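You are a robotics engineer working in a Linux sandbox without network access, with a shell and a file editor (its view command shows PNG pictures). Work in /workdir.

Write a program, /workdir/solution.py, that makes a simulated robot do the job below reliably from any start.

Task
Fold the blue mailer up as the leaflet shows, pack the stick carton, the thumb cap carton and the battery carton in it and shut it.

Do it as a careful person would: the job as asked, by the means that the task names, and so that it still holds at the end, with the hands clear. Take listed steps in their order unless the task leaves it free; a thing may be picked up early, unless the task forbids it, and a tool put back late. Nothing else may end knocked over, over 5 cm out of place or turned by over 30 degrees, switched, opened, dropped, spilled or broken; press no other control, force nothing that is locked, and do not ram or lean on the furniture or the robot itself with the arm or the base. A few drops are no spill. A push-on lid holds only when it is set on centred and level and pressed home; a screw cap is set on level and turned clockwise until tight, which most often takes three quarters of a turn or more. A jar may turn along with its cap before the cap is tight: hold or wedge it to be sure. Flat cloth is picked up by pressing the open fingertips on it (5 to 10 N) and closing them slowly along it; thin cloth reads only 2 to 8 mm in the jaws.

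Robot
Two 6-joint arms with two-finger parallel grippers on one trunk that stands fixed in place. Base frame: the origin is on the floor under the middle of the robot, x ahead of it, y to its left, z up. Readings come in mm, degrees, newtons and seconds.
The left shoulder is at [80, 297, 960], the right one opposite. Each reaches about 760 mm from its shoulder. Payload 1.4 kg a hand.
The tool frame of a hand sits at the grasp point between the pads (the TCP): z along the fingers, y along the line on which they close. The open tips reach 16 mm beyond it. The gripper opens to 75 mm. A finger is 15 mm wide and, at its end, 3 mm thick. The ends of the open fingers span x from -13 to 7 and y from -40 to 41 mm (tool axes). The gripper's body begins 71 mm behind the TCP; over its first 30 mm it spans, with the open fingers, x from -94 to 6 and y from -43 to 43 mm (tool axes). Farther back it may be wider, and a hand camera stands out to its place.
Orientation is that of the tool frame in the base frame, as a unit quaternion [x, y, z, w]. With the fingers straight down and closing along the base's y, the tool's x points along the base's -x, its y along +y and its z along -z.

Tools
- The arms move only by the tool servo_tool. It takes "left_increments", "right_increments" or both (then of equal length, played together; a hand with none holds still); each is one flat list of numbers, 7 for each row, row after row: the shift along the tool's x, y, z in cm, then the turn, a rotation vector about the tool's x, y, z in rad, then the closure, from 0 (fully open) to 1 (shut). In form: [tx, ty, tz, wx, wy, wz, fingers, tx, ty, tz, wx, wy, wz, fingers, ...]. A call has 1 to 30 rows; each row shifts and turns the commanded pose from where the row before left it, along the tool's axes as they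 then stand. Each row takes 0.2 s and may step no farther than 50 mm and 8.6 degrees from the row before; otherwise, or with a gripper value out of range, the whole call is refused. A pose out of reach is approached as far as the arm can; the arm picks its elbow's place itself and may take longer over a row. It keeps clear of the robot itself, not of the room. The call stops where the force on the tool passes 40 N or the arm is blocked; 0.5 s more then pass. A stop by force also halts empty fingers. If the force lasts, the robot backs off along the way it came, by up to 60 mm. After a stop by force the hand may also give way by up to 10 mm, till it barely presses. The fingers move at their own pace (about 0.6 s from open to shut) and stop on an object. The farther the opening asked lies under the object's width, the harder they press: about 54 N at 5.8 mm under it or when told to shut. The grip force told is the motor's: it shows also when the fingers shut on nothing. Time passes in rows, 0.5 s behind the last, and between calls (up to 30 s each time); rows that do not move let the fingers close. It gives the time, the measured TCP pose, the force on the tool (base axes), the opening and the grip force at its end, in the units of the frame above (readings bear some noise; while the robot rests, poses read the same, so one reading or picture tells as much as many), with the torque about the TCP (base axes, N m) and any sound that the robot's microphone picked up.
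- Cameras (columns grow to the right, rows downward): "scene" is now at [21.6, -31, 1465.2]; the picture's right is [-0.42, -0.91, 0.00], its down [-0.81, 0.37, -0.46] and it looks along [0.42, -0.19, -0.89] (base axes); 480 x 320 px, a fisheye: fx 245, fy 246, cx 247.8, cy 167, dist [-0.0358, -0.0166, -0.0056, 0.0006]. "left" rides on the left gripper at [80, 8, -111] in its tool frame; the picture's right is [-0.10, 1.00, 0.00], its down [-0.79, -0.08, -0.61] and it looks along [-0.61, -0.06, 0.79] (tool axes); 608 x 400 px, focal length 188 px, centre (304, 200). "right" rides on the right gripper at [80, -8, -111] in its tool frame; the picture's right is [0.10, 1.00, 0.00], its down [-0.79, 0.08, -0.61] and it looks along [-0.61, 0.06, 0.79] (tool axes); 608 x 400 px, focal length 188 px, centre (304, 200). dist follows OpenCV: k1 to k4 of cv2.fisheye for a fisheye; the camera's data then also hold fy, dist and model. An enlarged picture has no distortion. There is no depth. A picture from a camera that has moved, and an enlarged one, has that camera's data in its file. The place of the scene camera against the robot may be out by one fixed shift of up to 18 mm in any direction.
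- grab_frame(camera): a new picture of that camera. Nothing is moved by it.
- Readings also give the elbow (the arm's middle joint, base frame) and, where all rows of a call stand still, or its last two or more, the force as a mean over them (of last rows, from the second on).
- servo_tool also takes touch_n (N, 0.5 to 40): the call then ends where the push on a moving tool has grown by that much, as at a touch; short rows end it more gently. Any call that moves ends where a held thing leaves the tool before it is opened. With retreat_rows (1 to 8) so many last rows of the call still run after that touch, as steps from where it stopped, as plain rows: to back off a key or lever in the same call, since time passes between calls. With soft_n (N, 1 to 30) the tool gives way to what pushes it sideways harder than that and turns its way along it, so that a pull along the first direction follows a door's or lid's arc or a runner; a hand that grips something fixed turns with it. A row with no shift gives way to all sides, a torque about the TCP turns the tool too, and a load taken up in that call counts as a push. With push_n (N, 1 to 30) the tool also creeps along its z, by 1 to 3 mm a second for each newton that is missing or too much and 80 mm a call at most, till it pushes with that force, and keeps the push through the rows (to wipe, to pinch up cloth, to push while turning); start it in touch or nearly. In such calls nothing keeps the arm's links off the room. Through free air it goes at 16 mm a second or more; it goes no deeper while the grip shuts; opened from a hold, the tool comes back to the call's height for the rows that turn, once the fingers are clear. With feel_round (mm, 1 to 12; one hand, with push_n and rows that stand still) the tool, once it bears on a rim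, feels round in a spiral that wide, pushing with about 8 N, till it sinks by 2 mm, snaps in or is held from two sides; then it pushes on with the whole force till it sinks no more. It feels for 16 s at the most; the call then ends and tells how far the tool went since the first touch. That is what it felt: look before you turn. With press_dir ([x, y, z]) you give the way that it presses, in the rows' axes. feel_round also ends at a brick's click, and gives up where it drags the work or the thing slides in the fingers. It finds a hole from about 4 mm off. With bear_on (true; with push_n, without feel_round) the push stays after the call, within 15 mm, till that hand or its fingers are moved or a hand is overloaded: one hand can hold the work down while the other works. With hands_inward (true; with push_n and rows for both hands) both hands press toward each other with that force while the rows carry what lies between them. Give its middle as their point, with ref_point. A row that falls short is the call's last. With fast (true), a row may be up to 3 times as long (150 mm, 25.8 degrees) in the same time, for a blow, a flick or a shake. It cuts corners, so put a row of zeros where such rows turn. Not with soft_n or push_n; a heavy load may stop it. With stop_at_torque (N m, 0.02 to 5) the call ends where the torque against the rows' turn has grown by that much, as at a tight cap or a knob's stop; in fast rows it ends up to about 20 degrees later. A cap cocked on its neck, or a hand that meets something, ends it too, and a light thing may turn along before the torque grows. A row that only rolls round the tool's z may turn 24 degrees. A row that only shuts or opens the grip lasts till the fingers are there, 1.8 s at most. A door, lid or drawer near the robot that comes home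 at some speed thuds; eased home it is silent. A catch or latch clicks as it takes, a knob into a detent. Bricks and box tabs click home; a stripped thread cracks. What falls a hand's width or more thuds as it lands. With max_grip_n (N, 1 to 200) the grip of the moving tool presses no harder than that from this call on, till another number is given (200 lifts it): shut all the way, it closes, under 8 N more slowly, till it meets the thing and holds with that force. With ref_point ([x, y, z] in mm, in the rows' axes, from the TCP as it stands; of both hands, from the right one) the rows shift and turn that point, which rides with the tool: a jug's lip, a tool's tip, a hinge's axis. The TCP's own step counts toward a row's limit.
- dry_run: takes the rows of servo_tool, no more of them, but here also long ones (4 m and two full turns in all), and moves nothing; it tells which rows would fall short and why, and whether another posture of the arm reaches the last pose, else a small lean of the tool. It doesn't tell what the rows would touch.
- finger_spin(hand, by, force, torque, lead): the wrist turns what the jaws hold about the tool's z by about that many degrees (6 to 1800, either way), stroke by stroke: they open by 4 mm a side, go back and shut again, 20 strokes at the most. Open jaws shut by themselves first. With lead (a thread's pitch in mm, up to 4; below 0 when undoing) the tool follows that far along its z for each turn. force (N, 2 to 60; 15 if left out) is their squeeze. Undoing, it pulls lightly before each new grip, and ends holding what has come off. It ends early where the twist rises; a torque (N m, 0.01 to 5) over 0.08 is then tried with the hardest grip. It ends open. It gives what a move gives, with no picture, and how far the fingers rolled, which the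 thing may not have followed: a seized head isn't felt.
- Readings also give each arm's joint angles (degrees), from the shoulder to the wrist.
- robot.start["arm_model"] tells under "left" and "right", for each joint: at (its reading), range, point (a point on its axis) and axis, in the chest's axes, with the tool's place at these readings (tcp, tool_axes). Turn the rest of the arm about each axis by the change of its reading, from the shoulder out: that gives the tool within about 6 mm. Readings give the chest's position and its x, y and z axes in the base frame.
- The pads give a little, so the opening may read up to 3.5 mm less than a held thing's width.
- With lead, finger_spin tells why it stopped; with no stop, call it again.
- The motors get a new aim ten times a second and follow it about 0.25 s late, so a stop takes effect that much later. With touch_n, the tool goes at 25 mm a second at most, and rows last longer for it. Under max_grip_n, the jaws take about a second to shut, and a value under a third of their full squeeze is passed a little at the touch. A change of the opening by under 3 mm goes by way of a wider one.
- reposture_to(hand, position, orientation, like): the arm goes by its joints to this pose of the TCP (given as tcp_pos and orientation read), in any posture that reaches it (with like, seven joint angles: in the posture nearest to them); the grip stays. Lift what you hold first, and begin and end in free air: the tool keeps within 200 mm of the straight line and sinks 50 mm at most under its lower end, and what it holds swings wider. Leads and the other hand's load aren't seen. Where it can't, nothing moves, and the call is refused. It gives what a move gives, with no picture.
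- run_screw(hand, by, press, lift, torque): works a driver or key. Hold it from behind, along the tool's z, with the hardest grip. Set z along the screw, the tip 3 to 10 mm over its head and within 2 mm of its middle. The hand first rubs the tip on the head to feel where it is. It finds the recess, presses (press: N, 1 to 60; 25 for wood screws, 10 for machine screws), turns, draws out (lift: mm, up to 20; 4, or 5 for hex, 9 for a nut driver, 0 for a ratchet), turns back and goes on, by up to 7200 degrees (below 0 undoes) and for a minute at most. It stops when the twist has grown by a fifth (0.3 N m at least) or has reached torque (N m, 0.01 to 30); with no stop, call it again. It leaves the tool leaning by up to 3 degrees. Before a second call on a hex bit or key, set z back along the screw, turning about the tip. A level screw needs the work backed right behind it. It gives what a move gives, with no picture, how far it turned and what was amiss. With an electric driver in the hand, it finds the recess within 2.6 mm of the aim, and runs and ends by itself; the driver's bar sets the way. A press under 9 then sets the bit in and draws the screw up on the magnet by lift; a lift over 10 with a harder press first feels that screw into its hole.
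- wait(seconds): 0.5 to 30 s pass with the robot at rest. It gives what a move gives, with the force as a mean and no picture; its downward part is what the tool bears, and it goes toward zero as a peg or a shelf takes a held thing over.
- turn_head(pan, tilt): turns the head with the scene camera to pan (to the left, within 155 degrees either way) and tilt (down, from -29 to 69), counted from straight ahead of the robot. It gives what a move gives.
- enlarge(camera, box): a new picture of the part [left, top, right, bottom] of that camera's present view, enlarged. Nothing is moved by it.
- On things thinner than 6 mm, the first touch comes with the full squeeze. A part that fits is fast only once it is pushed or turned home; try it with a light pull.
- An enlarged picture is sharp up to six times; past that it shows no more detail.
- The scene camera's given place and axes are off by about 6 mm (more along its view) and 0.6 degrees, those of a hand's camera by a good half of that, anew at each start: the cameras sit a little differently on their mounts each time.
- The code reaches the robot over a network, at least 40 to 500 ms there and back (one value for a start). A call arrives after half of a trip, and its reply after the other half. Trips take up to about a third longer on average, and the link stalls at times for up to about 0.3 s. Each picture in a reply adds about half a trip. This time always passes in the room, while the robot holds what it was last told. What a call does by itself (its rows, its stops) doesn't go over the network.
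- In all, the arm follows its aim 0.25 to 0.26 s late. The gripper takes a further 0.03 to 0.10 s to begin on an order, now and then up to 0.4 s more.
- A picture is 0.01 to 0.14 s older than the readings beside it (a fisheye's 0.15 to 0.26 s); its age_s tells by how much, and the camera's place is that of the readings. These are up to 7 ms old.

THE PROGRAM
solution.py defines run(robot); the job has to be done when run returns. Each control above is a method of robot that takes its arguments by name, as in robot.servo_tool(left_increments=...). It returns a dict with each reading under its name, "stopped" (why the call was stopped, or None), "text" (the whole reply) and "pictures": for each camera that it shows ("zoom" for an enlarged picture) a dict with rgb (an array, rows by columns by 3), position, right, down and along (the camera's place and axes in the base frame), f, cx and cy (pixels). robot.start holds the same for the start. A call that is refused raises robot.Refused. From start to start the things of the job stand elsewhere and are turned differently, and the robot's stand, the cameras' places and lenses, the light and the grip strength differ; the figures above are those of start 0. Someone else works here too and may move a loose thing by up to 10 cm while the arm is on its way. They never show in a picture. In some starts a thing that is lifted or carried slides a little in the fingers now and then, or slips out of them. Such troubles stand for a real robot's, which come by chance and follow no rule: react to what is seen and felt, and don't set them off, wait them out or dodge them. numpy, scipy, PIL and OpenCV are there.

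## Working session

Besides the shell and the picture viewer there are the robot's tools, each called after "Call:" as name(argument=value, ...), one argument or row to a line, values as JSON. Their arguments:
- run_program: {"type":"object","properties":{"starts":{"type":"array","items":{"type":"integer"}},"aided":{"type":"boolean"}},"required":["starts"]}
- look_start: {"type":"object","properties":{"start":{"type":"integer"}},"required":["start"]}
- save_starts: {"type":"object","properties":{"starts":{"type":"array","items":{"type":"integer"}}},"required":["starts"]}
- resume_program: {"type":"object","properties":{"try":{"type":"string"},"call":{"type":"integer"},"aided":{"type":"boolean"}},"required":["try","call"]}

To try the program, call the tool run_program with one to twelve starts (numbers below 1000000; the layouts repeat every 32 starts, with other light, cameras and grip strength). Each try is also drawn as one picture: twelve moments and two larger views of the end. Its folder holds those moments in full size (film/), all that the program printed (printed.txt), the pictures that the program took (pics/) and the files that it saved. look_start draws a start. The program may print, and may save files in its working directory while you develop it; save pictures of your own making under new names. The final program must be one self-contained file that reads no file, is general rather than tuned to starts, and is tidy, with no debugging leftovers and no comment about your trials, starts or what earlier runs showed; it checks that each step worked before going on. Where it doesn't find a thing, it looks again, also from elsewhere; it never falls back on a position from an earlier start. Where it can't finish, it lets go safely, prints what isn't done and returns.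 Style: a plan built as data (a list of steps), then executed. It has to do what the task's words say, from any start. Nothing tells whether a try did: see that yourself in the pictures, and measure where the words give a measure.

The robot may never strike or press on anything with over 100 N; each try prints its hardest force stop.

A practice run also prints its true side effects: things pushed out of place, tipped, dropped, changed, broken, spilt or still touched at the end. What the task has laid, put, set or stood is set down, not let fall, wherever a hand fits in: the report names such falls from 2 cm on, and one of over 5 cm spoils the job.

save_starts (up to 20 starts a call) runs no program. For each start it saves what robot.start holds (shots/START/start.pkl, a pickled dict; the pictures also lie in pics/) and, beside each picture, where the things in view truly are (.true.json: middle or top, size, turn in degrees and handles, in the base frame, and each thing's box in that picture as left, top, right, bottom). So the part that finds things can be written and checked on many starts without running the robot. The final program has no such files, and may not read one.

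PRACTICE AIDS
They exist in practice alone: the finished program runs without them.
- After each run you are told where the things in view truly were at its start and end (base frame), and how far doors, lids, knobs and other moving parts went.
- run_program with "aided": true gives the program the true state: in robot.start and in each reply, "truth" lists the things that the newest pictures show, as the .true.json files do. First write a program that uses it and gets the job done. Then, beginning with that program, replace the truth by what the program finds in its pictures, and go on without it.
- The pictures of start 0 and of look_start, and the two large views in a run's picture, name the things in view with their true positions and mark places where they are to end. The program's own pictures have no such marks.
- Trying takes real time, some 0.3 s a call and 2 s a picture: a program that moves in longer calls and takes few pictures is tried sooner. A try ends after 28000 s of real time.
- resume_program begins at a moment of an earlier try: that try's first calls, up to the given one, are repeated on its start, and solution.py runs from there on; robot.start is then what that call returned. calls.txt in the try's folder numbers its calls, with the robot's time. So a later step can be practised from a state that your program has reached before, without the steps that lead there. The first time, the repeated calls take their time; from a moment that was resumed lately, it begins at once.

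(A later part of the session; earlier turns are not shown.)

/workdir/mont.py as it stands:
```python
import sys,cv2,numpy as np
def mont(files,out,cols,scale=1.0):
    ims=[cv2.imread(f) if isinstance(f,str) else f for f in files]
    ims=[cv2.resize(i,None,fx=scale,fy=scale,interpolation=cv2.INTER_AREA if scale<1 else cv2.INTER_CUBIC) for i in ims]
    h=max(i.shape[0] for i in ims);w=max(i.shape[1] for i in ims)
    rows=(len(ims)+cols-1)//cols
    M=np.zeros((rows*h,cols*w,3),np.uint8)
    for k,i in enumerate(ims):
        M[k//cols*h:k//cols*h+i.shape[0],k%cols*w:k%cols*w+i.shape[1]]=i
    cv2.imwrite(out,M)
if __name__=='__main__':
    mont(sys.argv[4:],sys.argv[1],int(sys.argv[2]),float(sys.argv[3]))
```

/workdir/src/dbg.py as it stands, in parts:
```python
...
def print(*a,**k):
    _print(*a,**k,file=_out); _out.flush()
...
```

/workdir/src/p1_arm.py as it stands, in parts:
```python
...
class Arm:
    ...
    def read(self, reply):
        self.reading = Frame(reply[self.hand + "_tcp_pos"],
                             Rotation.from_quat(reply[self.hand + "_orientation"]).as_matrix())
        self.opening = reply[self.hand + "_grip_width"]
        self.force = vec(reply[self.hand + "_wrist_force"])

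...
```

```bash
cd /workdir && cat > x16.py <<'E'
import glob,re,sys
for d in sorted(glob.glob('runs/10[3-8]_start*')):
    try: L=open(d+'/log.txt').read().split('\n')
    except: continue
    idx=[i for i,l in enumerate(L) if ' r tuck_in ' in l]
    if not idx: continue
    i0=idx[0]
    look=[l for l in L[:i0] if l.strip().startswith('look')][-1]
    print(d[5:],look.strip()[8:],'|','forced' if '! forced' in L[i0-1] else '', 'END' if any(l.startswith('END') for l in L) else 'FAIL')
    if '! forced' in L[i0-1]: continue
    print('      ',' ; '.join(re.sub(r'\s+',' ',re.sub(r'M\(.*?\)|F \[.*?\]','',L[i].split('tuck_in')[1])) for i in idx[:4]))
E
python3 x16.py; diff keep/src_107/p6_fold.py src/p6_fold.py | sed -n 1,140p
```

```text
104_start66  e(1,3,-1) BW=87/91 L=23/16 TF=53/57 |  FAIL
        [ 1. -2. -1.] w62.9 TF=63 ;  [ 2. -14. -3.] w39.6 L=68 TF=94 ;  [ 3. 1. -2.] w75.0 TF=61 ;  [ 4. -2. -4.] w63.1 L=58 TF=54
104_start81  e(1,3,0) BW=88/91 L=26/19 TF=49/52 |  FAIL
        [-1. -2. 1.] w63.9 TF=58 ;  [ -0. -16. -8.] w39.3 L=73 TF=86 ;  [ 3. -3. -4.] w75.0 TF=58 ;  [ 2. -2. -3.] w65.1 L=58 TF=50
104_start83  e(-1,1,0) BW=89/91 L=24/19 TF=47/51 |  FAIL
        [-0. -2. -1.] w63.7 TF=57 ;  [ -0. -16. -11.] w39.5 L=77 TF=80 ;  [ 3. -2. -8.] w74.9 TF=56 ;  [ 2. -2. -7.] w61.9 L=65 TF=53
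104_start87  e(1,4,-0) BW=89/91 L=21/16 TF=52/56 |  FAIL
        [-0. -3. 2.] w62.7  ;  [ -1. -16. -6.] w39.4 L=71 TF=92 ;  [ 2. -2. -4.] w75.0 TF=60 ;  [ 2. -4. -4.] w65.1 L=58 TF=54
104_start88  e(-0,2,-1) BW=94/91 L=12/15 TF=54/55 |  FAIL
        [-3. -3. -1.] w62.5  ;  [ -3. -15. -3.] w40.3 L=69 TF=92 ;  [-1. 1. -1.] w74.7 TF=58 ;  [-0. -2. -3.] w62.5 L=61 TF=52
104_start91  e(0,3,-1) BW=92/91 L=16/16 TF=57/58 |  FAIL
        [ 0. -4. -0.] w61.0 TF=62 ;  [ 1. -14. -3.] w40.0 L=68 TF=95 ;  [ 3. 1. -3.] w74.8 TF=61 ;  [ 3. -3. -2.] w64.5 L=58 TF=54
104_start92  e(0,2,-2) BW=89/91 L=24/19 TF=51/54 |  FAIL
        [ 3. -6. -0.] w63.8 TF=60 ;  [ 3. -17. -5.] w39.4 L=71 TF=92 ;  [ 3. -5. -2.] w75.0 TF=59 ;  [ 6. -5. -2.] w65.6 L=58 TF=52
104_start94  e(1,3,-1) BW=90/91 L=20/17 TF=44/48 |  FAIL
        [-0. -1. 9.] w64.6 t15 L=37 ;  [ 5. -9. -11.] w39.3 L=80 ;  [ 5. -6. -10.] w75.0 L=72 ;  [-2. -1. -2.] w64.9 L=37
308d307
<     hand.go([astride(hand, 0, width, 20, -X) for width in (26, 18)] + [astride(hand, 0, 11, 20, STILL, 0)] * 5, grip=26)
310c309,310
<     if hand.pinches(SIDE_WALL.thickness):
---
>     hand.go([astride(hand, 0, width, 20, -X) for width in (26, 18)] + [astride(hand, 0, 11, 20, STILL, 0)] * 5, grip=26)
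>     if hand.arm.opening > 2 * BOARD:
311a312,315
>     for height in (13, 10):
>         if hand.arm.opening > SIDE_WALL.thickness + 2.5:
>             hand.go([astride(hand, 0, width, height, STILL) for width in (30, 30, 30, 20)]
>                     + [astride(hand, 0, 11, height, STILL, 0)] * 5, grip=FULL_GRIP)
362,364c366,368
< def fold_tuck(job):
<     """Pinch the tuck flap and bend it far over, the lid leaning back."""
<     hand = job.right
---
> def bend_tuck(job, first, rest):
>     """Pinch the tuck flap, the lid standing at first and the flap at rest; lean the lid back and bend the flap far over."""
>     hand, wide = job.right, 60 if rest else 40
368,370c372,375
<         frame = tuck_frame(lid, tuck, wall)
<         R = lid_frame(max(0, lid + tuck + wall - 90)).R @ tool_axes((-cos(slant), -sin(slant), 0), X)
<         return hand.aim(frame((38, 254.9, 1.5)) - back * R[:, 2], R, opening, force * vec(0, cos(lid), sin(lid)))
---
>         slope = np.clip(lid + tuck + wall - 90, 0, 65 if lid > 20 else 90)
>         R = lid_frame(slope).R @ tool_axes((-cos(slant), -sin(slant), 0), X)
>         return hand.aim(tuck_frame(lid, tuck, wall)((38, 254.9, 1.5)) - back * R[:, 2], R, opening,
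>                         force * vec(0, cos(lid), sin(lid)))
376,381c381,383
<     job.left.take(FRONT_CORNER)
<     carry_mailer(job, job.left, closing_station(job), LEANING)
<     first = max(job.angles["lid"], -25)
<     hand.go(hand.reach([by_tuck(first, 0, 40, 55).shifted(job.box.R @ X * 20), by_tuck(first, 0, 40, 45)])
<             + [by_tuck(first, 0, 40).slowly(10)] + [by_tuck(first, 0, opening) for opening in (25, 12, 0, 0, 0)],
<             grip=FULL_GRIP)
---
>     hand.go(hand.reach([by_tuck(first, rest, wide, 55).shifted(job.box.R @ X * 20), by_tuck(first, rest, wide, 45)])
>             + [by_tuck(first, rest, wide).slowly(10)]
>             + [by_tuck(first, rest, opening) for opening in (25, 12, 0, 0, 0)], grip=FULL_GRIP)
384c386,388
<     hand.go([bending(tuck) for tuck in (*range(5, 111, 5), 112, 112)])
---
>     if rest:
>         hand.go([by_tuck(lid, rest, force=1.5 * resistance(first - lid)) for lid in np.arange(first, -8, -5)], step=12)
>     hand.go([bending(tuck) for tuck in (*range(rest + 5, 111, 5), 112, 112)])
391a396,401
> def fold_tuck(job):
>     job.left.take(FRONT_CORNER)
>     carry_mailer(job, job.left, closing_station(job), LEANING)
>     bend_tuck(job, max(job.angles["lid"], -25), 0)
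> 
> 
472c482,483
<         force = np.clip((tuck - rest) / 45, 0, 1) * lid_frame(lid).R @ vec(0, -3.8, 1.2 * springs(lid))
---
>         onward = np.interp(lid, (33, 60), (-0.6 - restraint, 0.4 - restraint / 2))
>         force = np.clip((tuck - rest) / 45, 0, 1) * lid_frame(lid).R @ vec(0, -3.8, onward)
476c487
<     lid, rest = lid_slope(job), job.angles["tuck"]
---
>     lid, rest, restraint = lid_slope(job), job.angles["tuck"], 0
481,482c492,495
<             + [spanning(33, angle) for angle in (104, 108, 112, 116, 120, 120, 120)], step=12)
<     hand.go([spanning(angle, 120) for angle in range(36, 61, 3)], step=12)
---
>             + [spanning(33, angle) for angle in (104, 108, 112, 112)], step=12)
>     restraint = np.clip((hand.miss() @ lid_frame(33).R[:, 2] - 4) / 8, 0, 1.2)
>     hand.go([spanning(33, angle) for angle in (112, 114, 117, 120, 123, 123, 123)], step=12)
>     hand.go([spanning(angle, 123) for angle in range(36, 61, 3)], step=12)
489c502,504
<     """Tuck the flap in unless it is in already, and press the lid down till it stays."""
---
>     """Tuck the flap in unless it is in already, and press the lid down till it stays.
> 
>     A lid that has come far over with its flap outside is first opened again."""
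491a507,509
>     if 42 < lid_slope(job) < 68 and job.angles["tuck"] < 75:
>         bend_tuck(job, lid_slope(job), 45)
>         tip_lid(job)
493c511
<     if first < 68:
---
>     if first <= 42:Traceback (most recent call last):
  File "/workdir/x16.py", line 8, in <module>
    look=[l for l in L[:i0] if l.strip().startswith('look')][-1]
         ~~~~~~~~~~~~~~~~~~~~~~~~~~~~~~~~~~~~~~~~~~~~~~~~~~~^^^^
IndexError: list index out of range
```

```bash
cd /workdir && python3 mont.py /tmp/m.png 3 0.7 runs/108_start129/pics/{462_right,463_zoom,465_right}.png runs/108_start129/pics/$(ls runs/108_start129/pics | grep right.png | sed -n '$!d;p') 2>&1 | tail -1; ls runs/108_start129/film; grep -n "" runs/108_start129/calls.txt | sed -n '366,372p;398,406p' | cut -c1-120
```

```text
00_0s.png
01_59s.png
02_95s.png
03_145s.png
04_218s.png
05_415s.png
06_536s.png
07_741s.png
08_790s.png
09_1039s.png
10_1233s.png
11_1431s.png
366:366 992.7 s servo_tool
367:367 995.2 s servo_tool
368:368 995.3 s grab_frame
369:369 995.5 s enlarge
370:370 999.8 s servo_tool
371:371 1005.7 s servo_tool
372:372 1008.4 s servo_tool
398:398 1112.4 s grab_frame
399:399 1112.6 s enlarge
400:400 1121.1 s servo_tool
401:401 1126.7 s servo_tool
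402:402 1129.3 s servo_tool
403:403 1131.7 s servo_tool
404:404 1136.2 s servo_tool
405:405 1138.8 s servo_tool
406:406 1169.5 s wait
```

```bash
cd /workdir && sed -i "s/runs\/10\[3-8\]_start/runs\/10[5-8]_start/; s/if l.strip().startswith('look')\]\[-1\]/if l.strip().startswith('look')] or ['        ?']; look=look[-1]/" x16.py && python3 x16.py; grep -n "def tuck_frame" -A8 src/p*.py | cut -d- -f3- | head -14;  grep -n "def lid_frame" -A6 src/p*.py | cut -d- -f3-; grep -n "def springs" -A8 src/p*.py | cut -d- -f3-
```

```text
105_start81  |  END
        [122. 8. 178.] [ 1. -0. -1.] w75.0 RWT=81 ;  [ 70. 8. 170.] [-1. -1. -1.] w75.0  ;  [ 20. -2. 157.] [-0. -0. 0.] w69.0  ;  [ 20. -2. 155.] [ 0. -0. 1.] w66.9 TF=57
106_start107  e(-1,3,-1) BW=87/91 L=26/18 TF=52/58 |  END
        [2. 1. 2.] w66.0  ;  [ 6. -10. -5.] w41.4 L=45 TF=111 ;  [ 5. -5. -8.] w41.4 L=71 ;  [ 5. -1. -2.] w74.8 TF=104
106_start110  e(-0,2,-1) BW=89/91 L=22/17 TF=52/55 |  END
        [ 1. -0. 1.] w65.9 TF=60 ;  [ 3. -10. -5.] w40.9 L=43 TF=115 ;  [ 3. -5. -7.] w41.0 L=66 ;  [-0. 3. 2.] w75.0 TF=108
106_start25  e(-1,1,0) BW=89/91 L=24/20 TF=55/57 |  END
        [ 1. -1. -2.] w65.0 L=24 ;  [ 5. -10. -7.] w41.3 L=43 TF=112 ;  [ 4. -2. -9.] w40.8 L=67 ;  [ 1. -3. -4.] w74.9 L=74 TF=102
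106_start64  e(0,2,-0) BW=86/91 L=22/13 TF=51/56 |  END
        [ 1. 5. -1.] w67.0 TF=62 ;  [ 4. -5. -5.] w41.0 L=41 TF=112 ;  [ 3. 1. -3.] w41.0 L=64 ;  [ 2. 4. -1.] w74.9 L=69 TF=106
106_start76  e(1,2,-1) BW=91/91 L=19/17 TF=56/58 |  END
        [0. 1. 1.] w65.0  ;  [ 5. -8. -6.] w40.4 L=42 TF=114 ;  [ 5. 0. -6.] w41.2 L=69 ;  [-1. 3. -0.] w75.0 TF=104
106_start83  e(0,3,0) BW=91/91 L=17/15 TF=54/56 |  FAIL
        [-0. 3. -1.] w66.0 TF=64 ;  [ 4. 2. -8.] w40.3 L=46 TF=104 ;  [ 2. 11. 3.] w41.3 L=62 TF=99 ;  [ 4. -1. -10.] w74.9 L=81 TF=59
107_start103  e(-1,2,-1) BW=89/91 L=20/14 TF=50/55 |  END
        [ 0. 3. -0.] w66.8 TF=58 ;  [ 3. -8. -7.] w41.0 L=42 TF=114 ;  [ 2. -3. -11.] w41.0 L=70 ;  [ 2. -5. -2.] w74.6 TF=105
107_start104  e(1,2,-1) BW=91/91 L=17/15 TF=53/55 |  END
        [2. 1. 1.] w66.5  ;  [ 4. -11. -5.] w41.4 L=45 TF=114 ;  [ 4. -5. -10.] w41.4 L=66 ;  [ 0. 1. -1.] w74.8 TF=106
107_start105  e(1,1,-2) BW=90/91 L=22/18 TF=55/57 |  END
        [ 0. 0. -0.] w66.0  ;  [ 3. -8. -4.] w40.6 L=38 TF=114 ;  [ 2. -4. -5.] w40.5 L=65 ;  [-1. 5. 2.] w75.0 TF=109
107_start111  e(0,1,-1) BW=85/91 L=23/12 TF=47/53 |  END
        [ 1. 4. -3.] w67.9 TF=59 ;  [ 3. -9. -6.] w41.0 L=42 TF=114 ;  [ 3. -4. -10.] w41.0 L=70 ;  [ 4. -5. -4.] w74.6 TF=104
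107_start112  e(0,3,-0) BW=87/91 L=26/19 TF=54/56 |  END
        [-0. 0. -0.] w66.0 L=22 TF=60 ;  [ 4. -9. -5.] w42.0 L=38 TF=115 ;  [ 4. -5. -6.] w41.7 L=65 ;  [-1. -0. 0.] w75.0 TF=107
107_start117  e(0,2,0) BW=88/91 L=22/16 TF=53/57 |  END
        [-0. -1. -2.] w65.7  ;  [ 4. -9. -7.] w41.8 L=39 TF=115 ;  [ 3. -3. -8.] w41.4 L=67 ;  [-1. 4. -0.] w74.9 TF=106
107_start122  e(1,2,-1) BW=93/91 L=17/17 TF=54/57 |  END
        [2. 1. 1.] w65.5  ;  [ 5. -14. -9.] w40.6 L=50 TF=110 ;  [ 4. -5. -10.] w40.6 L=69 TF=115 ;  [ 1. -0. -2.] w74.9 TF=105
107_start125  e(-1,0,-0) BW=89/91 L=23/18 TF=56/58 |  END
        [ 0. -1. -0.] w65.5  ;  [ 4. -11. -8.] w44.1 L=40 TF=112 ;  [ 5. -2. -7.] w39.3 L=66 ;  [ 1. -2. -1.] w75.0 L=70 TF=105
107_start127  e(1,2,0) BW=88/91 L=24/18 TF=55/57 |  END
        [-0. 1. -1.] w65.8 L=22 ;  [ 2. -11. -8.] w40.8 L=46 TF=113 ;  [ 1. -4. -9.] w40.8 L=72 ;  [-0. -1. -3.] w75.0 TF=105
107_start68  e(-0,2,-1) BW=89/91 L=26/21 TF=53/55 |  FAIL
        [ 1. -3. -0.] w66.1 L=25 ;  [ 5. -17. -10.] w41.0 L=51 TF=102 ;  [ 4. -7. -4.] w41.0 L=67 TF=95 ;  [ 4. -9. -7.] w74.9 L=77 TF=57
107_start83  e(-0,4,-0) BW=88/91 L=27/19 TF=46/51 |  END
        [1. 2. 0.] w67.6 TF=56 ;  [ 4. -12. -6.] w41.3 L=46 TF=111 ;  [ 3. -6. -9.] w41.1 L=73 ;  [ 2. -3. -3.] w74.9 TF=104
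107_start94  e(-0,3,-1) BW=93/91 L=15/16 TF=45/47 |  END
        [-2. 3. -2.] w68.3 TF=52 ;  [ -0. -13. -8.] w41.2 L=49 TF=109 ;  [ -1. -4. -10.] w41.4 L=68 TF=115 ;  [-3. 3. -2.] w74.8 TF=106
108_start125  e(0,3,-1) BW=91/91 L=18/16 TF=51/54 |  END
        [ 1. -0. -0.] w67.0 TF=59 ;  [ 3. -6. -0.] w44.7 L=39 TF=108 ;  [ 3. -8. -3.] w39.8 TF=115 ;  [ 3. -5. -8.] w39.8 L=69
108_start129  e(-1,3,-1) BW=87/91 L=17/8 TF=41/48 | forced FAIL
108_start130  e(1,2,-1) BW=87/91 L=28/20 TF=45/49 |  END
        [1. 2. 1.] w68.0 TF=54 ;  [ 4. -8. -0.] w45.5 L=50 TF=91 ;  [ 4. -7. -1.] w39.2 L=54 TF=105 ;  [3. 1. 1.] w39.2 L=69 TF=111
108_start131  e(0,3,0) BW=89/91 L=20/14 TF=46/50 | forced FAIL
108_start138  e(-1,3,1) BW=88/91 L=27/21 TF=53/56 |  END
        [-1. -1. -2.] w66.0 L=25 ;  [ 3. -6. -1.] w44.9 L=45 TF=101 ;  [ 3. -10. -5.] w39.1 L=49 TF=114 ;  [ 2. -4. -7.] w39.1 L=68
108_start141  e(-1,3,-0) BW=88/91 L=23/16 TF=50/54 |  END
        [-1. 4. -2.] w66.7 TF=62 ;  [0. 3. 4.] w44.8 L=36 TF=114 ;  [ 0. -6. -1.] w39.4 L=42 ;  [-0. -1. -7.] w39.4 L=73
108_start145  e(1,2,1) BW=88/91 L=26/20 TF=50/54 |  END
        [ 0. 1. -0.] w66.8 TF=58 ;  [ 3. -5. -2.] w45.5 L=37 TF=108 ;  [ 3. 1. -1.] w39.2 LIW=85 LWT=95 TF=115 ;  [ 2. 4. -1.] w39.2 L=61
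108_start148  e(2,2,-0) BW=89/91 L=18/13 TF=56/58 | forced FAIL
108_start150  e(0,1,-1) BW=88/91 L=24/18 TF=56/58 |  END
        [ 2. 1. -2.] w65.2 L=22 TF=64 ;  [ 3. -2. -3.] w45.0 L=36 TF=115 ;  [ 3. -10. -6.] w40.5 L=41 ;  [ 3. -1. -7.] w40.0 L=71
108_start151  e(0,3,-0) BW=88/91 L=19/13 TF=49/53 |  END
        [-0. 5. 3.] w67.2  ;  [ 3. -3. 4.] w45.3 L=42 TF=108 ;  [ 3. -8. -1.] w39.8 TF=115 ;  [ 2. -4. -6.] w39.8 L=75
108_start152  e(-0,2,2) BW=88/91 L=28/22 TF=52/55 | forced FAIL
108_start68  e(-1,2,-0) BW=88/91 L=28/22 TF=50/54 |  END
        [ 3. -3. 1.] w67.3 L=26 ;  [ 6. -11. -1.] w45.2 L=52 TF=84 ;  [ 6. -7. 1.] w39.5 TF=104 ;  [ 4. -1. 0.] w39.5 L=67 TF=112
src/p6_fold.py:33:def tuck_frame(lid, tuck, wall=90):
    return lid_frame(lid, wall) @ hinge((0, 221.9, 1.5), X, tuck)


def shift_mailer(job, hand, station, doubts=()):
    """Move the mailer over the table by the panel that the hand pinches."""
    for _ in range(3):
        if job.is_at(station, 10, 3):
            break
src/p6_fold.py:29:def lid_frame(lid, wall=90):
    return hinge((0, 51.5, 1.5), X, wall) @ hinge((0, 122.3, 1.5), X, lid)


def tuck_frame(lid, tuck, wall=90):
    return lid_frame(lid, wall) @ hinge((0, 221.9, 1.5), X, tuck)

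src/p6_fold.py:19:def springs(angle):
    """The part (in radians) of a first bend by this angle that a crease springs back by."""
    return np.radians(min(angle, 0.44 * angle + 5.5))


def resistance(angle):
    """How hard a fresh crease resists a bend by this angle, in the measure of springs."""
    return np.interp(angle, (0, 10, 22, 90, 150), (0, 0.45, 0.72, 0.8, 1.25))
```

View /tmp/m.png

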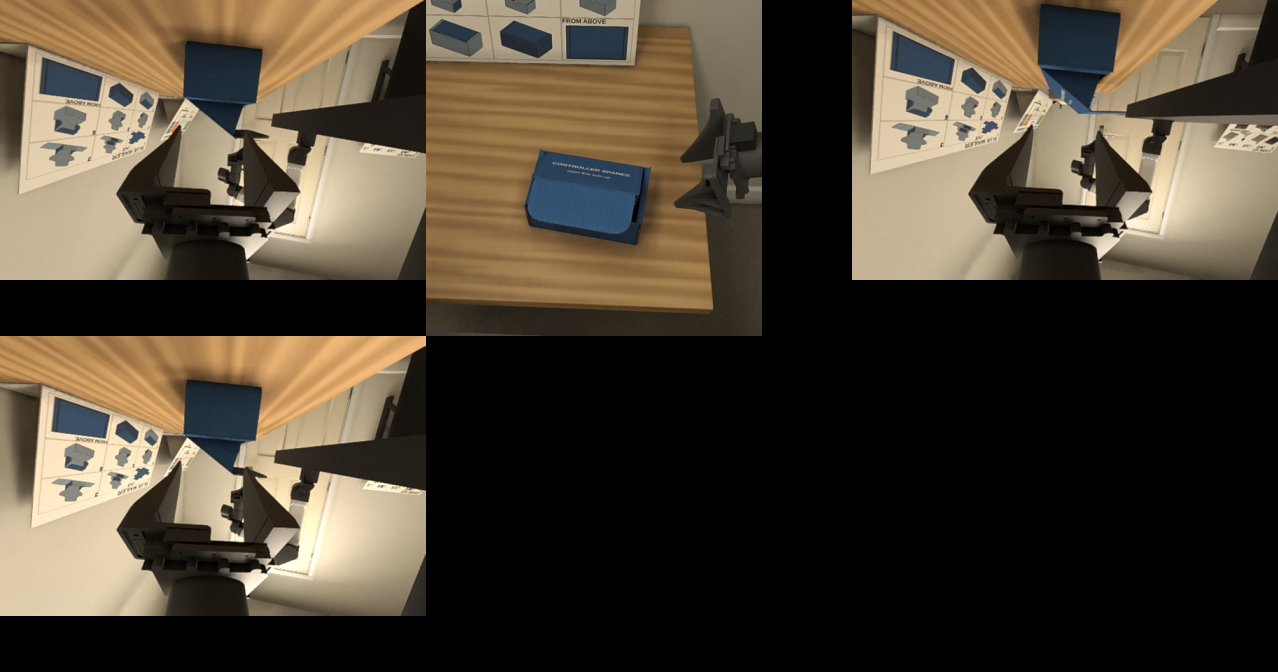

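```bash
cd /workdir; for d in runs/10[678]_start*; do echo -n "${d#runs/} "; grep "^END" $d/log.txt | grep -oE "M\([^)]*\)|\b(BW|FW|L|TF|RWT|LWT)=[0-9-]+" | tr '\n' ' '; echo; done; for s in 68 130 150 145; do echo == $s; awk '/^26 /{f=1} f' runs/108_start$s/log.txt | cut -c1-130; done; echo; awk '/^26 /{f=1} f' runs/107_start68/log.txt | cut -c1-130 | head -12; grep -n "^ON_RIM" -A3 src/p6_fold.py
```

```text
106_start101 
106_start103 
106_start104 
106_start107 M(405,20,1) BW=90 FW=90 LWT=90 L=92 RWT=83 TF=87 
106_start110 M(404,14,2) BW=91 FW=89 LWT=89 L=92 RWT=84 TF=88 
106_start111 
106_start25 M(410,24,2) BW=91 FW=90 LWT=92 L=92 RWT=84 TF=88 
106_start64 M(412,12,3) BW=90 FW=89 LWT=95 L=93 RWT=84 TF=86 
106_start68 
106_start70 
106_start76 M(401,12,0) BW=89 FW=91 LWT=90 L=93 RWT=83 TF=86 
106_start83 
107_start103 M(403,9,1) BW=91 FW=89 LWT=89 L=92 RWT=86 TF=88 
107_start104 M(404,24,2) BW=91 FW=90 LWT=94 L=92 RWT=82 TF=88 
107_start105 M(402,15,1) BW=91 FW=89 LWT=87 L=92 RWT=83 TF=88 
107_start111 M(402,18,1) BW=91 FW=89 LWT=94 L=92 RWT=83 TF=88 
107_start112 M(401,24,1) BW=91 FW=90 LWT=94 L=92 RWT=85 TF=88 
107_start117 M(401,17,-1) BW=89 FW=91 LWT=94 L=93 RWT=82 TF=86 
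107_start122 M(404,24,2) BW=90 FW=90 LWT=94 L=92 RWT=83 TF=87 
107_start125 M(410,23,2) BW=91 FW=89 LWT=94 L=92 RWT=82 TF=88 
107_start127 M(406,23,0) BW=91 FW=89 LWT=90 L=92 RWT=82 TF=88 
107_start68 
107_start83 M(406,17,-1) BW=91 FW=90 LWT=88 L=92 RWT=80 TF=88 
107_start94 M(402,20,0) BW=91 FW=89 LWT=88 L=92 RWT=82 TF=88 
108_start125 M(399,17,0) BW=88 FW=91 LWT=94 L=94 RWT=86 TF=85 
108_start129 
108_start130 M(402,15,0) BW=83 FW=91 LWT=87 L=99 RWT=82 TF=80 
108_start131 
108_start138 M(406,17,0) BW=90 FW=90 LWT=92 L=93 RWT=82 TF=87 
108_start141 M(400,13,0) BW=87 FW=91 LWT=94 L=96 RWT=85 TF=83 
108_start145 M(409,26,5) BW=91 FW=85 LWT=94 L=92 RWT=80 TF=88 
108_start148 
108_start150 M(404,20,1) BW=85 FW=91 LWT=94 L=98 RWT=82 TF=81 
108_start151 M(401,14,0) BW=87 FW=91 LWT=94 L=95 RWT=85 TF=84 
108_start152 
108_start68 M(402,19,1) BW=85 FW=91 LWT=94 L=98 RWT=82 TF=81 
== 68
26 tip the lid forward c379 2084s  M(401,19,1) 
      380 l bear_down  [-1. -5. -2.] F [ 2. -2. 22.] w0.0 M(401,19,1) 
      381 r tuck_in  [ 3. -3.  1.] F [ 0.  1. -1.] w67.3 M(401,19,1) L=26
      382 r tuck_in  [  6. -11.  -1.] F [-0. -2.  3.] w45.2 M(401,19,1) L=52 TF=84
      383 r tuck_in  [ 6. -7.  1.] F [ 1. -1.  3.] w39.5 M(401,19,1) TF=104
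      384 r tuck_in  [ 4. -1.  0.] F [-1. -2.  4.] w39.5 M(402,19,1) L=67 TF=112
      385 r tuck_in  [ 2. -5. -2.] F [0. 2. 2.] w74.9 M(402,19,1) L=78 TF=98
      386 r shut_lid  [  9. -10.  -7.] F [ 3. -1. 17.] w74.9 M(402,19,1) L=97 TF=82
      388 r shut_lid  [ 3. -1. -2.] F [-1.  0. -1.] w74.9 M(402,19,1) BW=85
      389 l release  [-3. -0.  2.] F [-0. -1. -1.] w0.0 M(402,19,1) 
      390 l park  [-0.  1. -1.] F [ 1.  1. -1.] w0.0 M(402,19,1) 
      391 r look_from_side  [ 3. -4.  2.] F [0. 0. 1.] w74.9 M(402,19,1) 
    look 393 e(-1,2,-0) BW=87/85 L=96/98 TF=91/81
27 shut the lid c393 2207s  M(402,19,1) 
      394 r park  [ 1. -5.  2.] F [-1.  0. -1.] w0.0 M(402,19,1) 
28 take the hands away c394 2216s  M(402,19,1) 
END 394 2216s M(402,19,1) BW=85 FW=91 LBE=89 LFE=90 LIW=85 LLW=95 LOW=90 LWT=94 L=98 RBE=89 RFE=90 RIW=98 RLW=95 ROW=90 RWT=82 TF=
== 130
26 tip the lid forward c315 1784s  M(401,15,0) 
      316 l bear_down  [ 2. -6. -4.] F [ 1. -2. 22.] w0.0 M(401,15,0) 
      317 r tuck_in  [1. 2. 1.] F [ 0. -1. -1.] w68.0 M(401,15,0) TF=54
      318 r tuck_in  [ 4. -8. -0.] F [-1. -2.  3.] w45.5 M(401,15,0) L=50 TF=91
      319 r tuck_in  [ 4. -7. -1.] F [ 0. -2.  3.] w39.2 M(401,15,0) L=54 TF=105
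      320 r tuck_in  [3. 1. 1.] F [ 0. -1.  3.] w39.2 M(401,15,0) L=69 TF=111
      321 r tuck_in  [ 3. -2. -2.] F [-0.  2.  2.] w75.0 M(402,15,0) L=80 TF=96
      322 r shut_lid  [ 8. -4. -7.] F [ 2. -1. 17.] w74.5 M(402,15,0) L=100 TF=79
      324 r shut_lid  [ 5. -1. -1.] F [ 1.  0. -1.] w75.0 M(402,15,0) BW=83
      325 l release  [ 2. -0. -0.] F [-0. -1. -2.] w0.0 M(402,15,0) 
      326 l park  [0. 1. 1.] F [-1. -1. -2.] w0.0 M(402,15,0) 
      327 r look_from_side  [ 3. -2. -3.] F [2. 2. 0.] w75.0 M(402,15,0) 
    look 329 e(0,2,-1) BW=86/83 L=105/99 TF=91/80
27 shut the lid c329 1894s  M(402,15,0) 
      330 r park  [ 1. -1. -0.] F [-0.  1. -1.] w0.0 M(402,15,0) 
28 take the hands away c330 1905s  M(402,15,0) 
END 330 1905s M(402,15,0) BW=83 FW=91 LBE=89 LFE=90 LIW=92 LLW=97 LOW=90 LWT=87 L=99 RBE=89 RFE=90 RIW=97 RLW=95 ROW=90 RWT=82 TF=
== 150
26 tip the lid forward c369 2064s  M(403,20,1) 
      370 l bear_down  [ 1. -5. -4.] F [ 1. -3. 22.] w0.0 M(403,20,1) 
      371 r tuck_in  [ 2.  1. -2.] F [ 0.  1. -1.] w65.2 M(403,20,1) L=22 TF=64
      372 r tuck_in  [ 3. -2. -3.] F [ 0. -1.  2.] w45.0 M(403,20,1) L=36 TF=115
      373 r tuck_in  [  3. -10.  -6.] F [-0. -2.  3.] w40.5 M(403,20,1) L=41
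      374 r tuck_in  [ 3. -1. -7.] F [ 0. -3.  4.] w40.0 M(403,20,1) L=71
      375 r tuck_in  [ 0. -1. -2.] F [-1.  3.  3.] w75.0 M(404,20,1) L=75 TF=100
      376 r shut_lid  [ 8. -3. -6.] F [ 3. -2. 18.] w74.5 M(404,20,1) L=97 TF=82
      378 r shut_lid  [ 3.  2. -5.] F [-1. -0. -0.] w75.0 M(404,20,1) BW=85
      379 l release  [-2.  0.  1.] F [-0.  0. -1.] w0.0 M(404,20,1) 
      380 l park  [-1.  0. -1.] F [-1. -1. -1.] w0.0 M(404,20,1) 
      381 r look_from_side  [ 2.  1. -2.] F [-1. -0.  0.] w75.0 M(404,20,1) 
    look 383 e(-1,3,-0) BW=88/85 L=94/98 TF=91/81
27 shut the lid c383 2192s  M(404,20,1) 
      384 r park  [-1.  1.  1.] F [-0. -2. -2.] w0.0 M(404,20,1) 
28 take the hands away c384 2200s  M(404,20,1) 
END 384 2200s M(404,20,1) BW=85 FW=91 LBE=90 LFE=90 LIW=85 LLW=98 LOW=90 LWT=94 L=98 RBE=89 RFE=90 RIW=98 RLW=97 ROW=90 RWT=82 TF=
== 145
26 tip the lid forward c381 2126s  M(400,23,0) 
      382 l bear_down  [ 2. -5. -3.] F [ 2. -1. 21.] w0.0 M(400,23,0) 
      383 r tuck_in  [ 0.  1. -0.] F [ 0.  1. -1.] w66.8 M(400,23,0) TF=58
      384 r tuck_in  [ 3. -5. -2.] F [-1. -1.  1.] w45.5 M(401,22,0) L=37 TF=108
   >> 385 stopped in row 6 (right hand): the held thing left the tool; the commanded pose is now the measured one
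      386 r tuck_in  [ 3.  1. -1.] F [-0. -1.  3.] w39.2 M(409,25,5) LIW=85 LWT=95 TF=115
      387 r tuck_in  [ 2.  4. -1.] F [-0. -2.  3.] w39.2 M(409,25,5) L=61
      388 r tuck_in  [-1.  9.  3.] F [-0.  2.  2.] w74.9 M(409,25,5) FW=85 TF=104
      389 r shut_lid  [ 9. -2. -9.] F [ 2. -2. 18.] w74.5 M(409,25,5) L=92 TF=88
      391 r shut_lid  [ 3.  5. -3.] F [ 0.  1. -2.] w74.9 M(409,26,5) 
      392 l release  [ 1. -4. -5.] F [-1.  1. -1.] w0.0 M(409,26,5) 
      393 l park  [-1. -3.  4.] F [-0. -1. -3.] w0.0 M(409,26,5) 
      396 r park  [4. 5. 5.] F [1. 2. 0.] w0.0 M(409,26,5) 
      399 r look_from_side  [-2. -3.  0.] F [1. 1. 2.] w74.9 M(409,26,5) 
    look 401 e(0,3,-0) BW=94/91 L=93/92 TF=91/88
27 shut the lid c401 2269s  M(409,26,5) 
      402 r park  [-3. -1.  2.] F [-1. -0. -2.] w0.0 M(409,26,5) 
28 take the hands away c402 2276s  M(409,26,5) 
END 402 2276s M(409,26,5) BW=91 FW=85 LBE=90 LFE=90 LIW=85 LLW=96 LOW=90 LWT=94 L=92 RBE=90 RFE=90 RIW=99 RLW=94 ROW=90 RWT=80 TF=

26 tip the lid forward c395 1852s  M(407,18,-1) 
      396 l bear_down  [ 2. -3. -5.] F [ 3. -4. 24.] w0.0 M(407,18,-1) 
      397 r tuck_in  [ 1. -3. -0.] F [-0. -0. -0.] w66.1 M(407,17,-1) L=25
      398 r tuck_in  [  5. -17. -10.] F [-1. -1.  2.] w41.0 M(407,17,-1) L=51 TF=102
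      399 r tuck_in  [ 4. -7. -4.] F [ 2. -4.  7.] w41.0 M(416,17,3) L=67 TF=95
      400 r tuck_in  [ 4. -9. -7.] F [-2.  3.  1.] w74.9 M(416,17,3) L=77 TF=57
      401 r shut_lid  [ 7. -9. -1.] F [ 3. -3. 21.] w74.5 M(416,17,3) L=87 TF=34
      403 r shut_lid  [ 3. -5. -2.] F [ 2. -2. -1.] w74.9 M(417,17,3) L=54 TF=45
      404 l release  [-0.  1. -2.] F [-1.  1. -2.] w0.0 M(417,17,2) 
      405 l park  [ 1.  2. -1.] F [-2. -1. -2.] w0.0 M(417,17,2) 
      406 r look_from_side  [-0. -3. -2.] F [1. 2. 2.] w74.9 M(417,17,2) 
    look 408 e(-1,2,-0) BW=93/91 L=53/54 TF=59/45
7:ON_RIM = Hold((83, -22, 72.5), turned(ACROSS, x=22, y=24), 20, 0, touch=HEEL, narrow=True,
8-              way=((26, 0, 70), (8, 0, 25), (0, 0, 9)))
9-FRONT_TOP = Hold((40, -53, 71.5), turned(ALONG, y=28), 3, 40, BOARD, touch=(0, 1.5, -6), way=((0, 0, 90), (0, 0, 40)))
10-FRONT_END = Hold((54, -51.5, 51), turned(ALONG, y=40), 12, 40, BOARD, way=((90, -15, 110), (0, 0, 70), (0, 0, 35)))
```

```bash
cd /workdir && sed -n '/    def swing/,/^    def [a-z_]*(/p' src/p1_arm.py | head -70; grep -n "parking()" src/p*.py; sed -n '/^class Aim/,/^class Arm/p' src/p1_arm.py; ls runs/108_start68
```

```text
    def swing(self, aim):
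        """Waypoints to an aim along a straight line of the joints."""
        start, end = (solve_joints(self.hand, a.tool)[0] for a in (self.aim, aim))
        count = int(np.abs(end - start).max() / 6) + 1
        return [Aim(chain(self.hand, start + (end - start) * i / count)[0], aim.opening, step=45)
                for i in range(1, count)] + [aim]

    def path(self, aims, usual):
src/p4_job.py:63:        way = self.parking()
class Aim:
    """A waypoint: a tool frame, the opening and the force that the fingertips are to give."""

    def __init__(self, tool, opening=0.0, force=(0, 0, 0), touch=TIP, step=None):
        self.tool, self.opening, self.force = tool, float(opening), np.array(force, float)
        self.touch, self.step = np.array(touch, float), step

    def slowly(self, step=4):
        return Aim(self.tool, self.opening, self.force, self.touch, step)

    def toward(self, other, share):
        return Aim(self.tool.toward(other.tool, share), self.opening + share * (other.opening - self.opening),
                   self.force + share * (other.force - self.force), self.touch + share * (other.touch - self.touch))

    def shifted(self, shift, force=(0, 0, 0)):
        return Aim(Frame(self.tool.p + shift, self.tool.R), self.opening, force, self.touch)

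    def opened(self, opening):
        return Aim(self.tool, opening, self.force, self.touch)


class Arm:
calls.txt
film
film.png
log.txt
pics
printed.txt
solution.py
st_0.pkl
st_1.pkl
st_10.pkl
st_11.pkl
st_12.pkl
st_13.pkl
st_14.pkl
st_15.pkl
st_16.pkl
st_17.pkl
st_18.pkl
st_19.pkl
st_2.pkl
st_20.pkl
st_21.pkl
st_22.pkl
st_23.pkl
st_24.pkl
st_25.pkl
st_26.pkl
st_27.pkl
st_28.pkl
st_29.pkl
st_3.pkl
st_4.pkl
st_5.pkl
st_6.pkl
st_7.pkl
st_8.pkl
st_9.pkl
```

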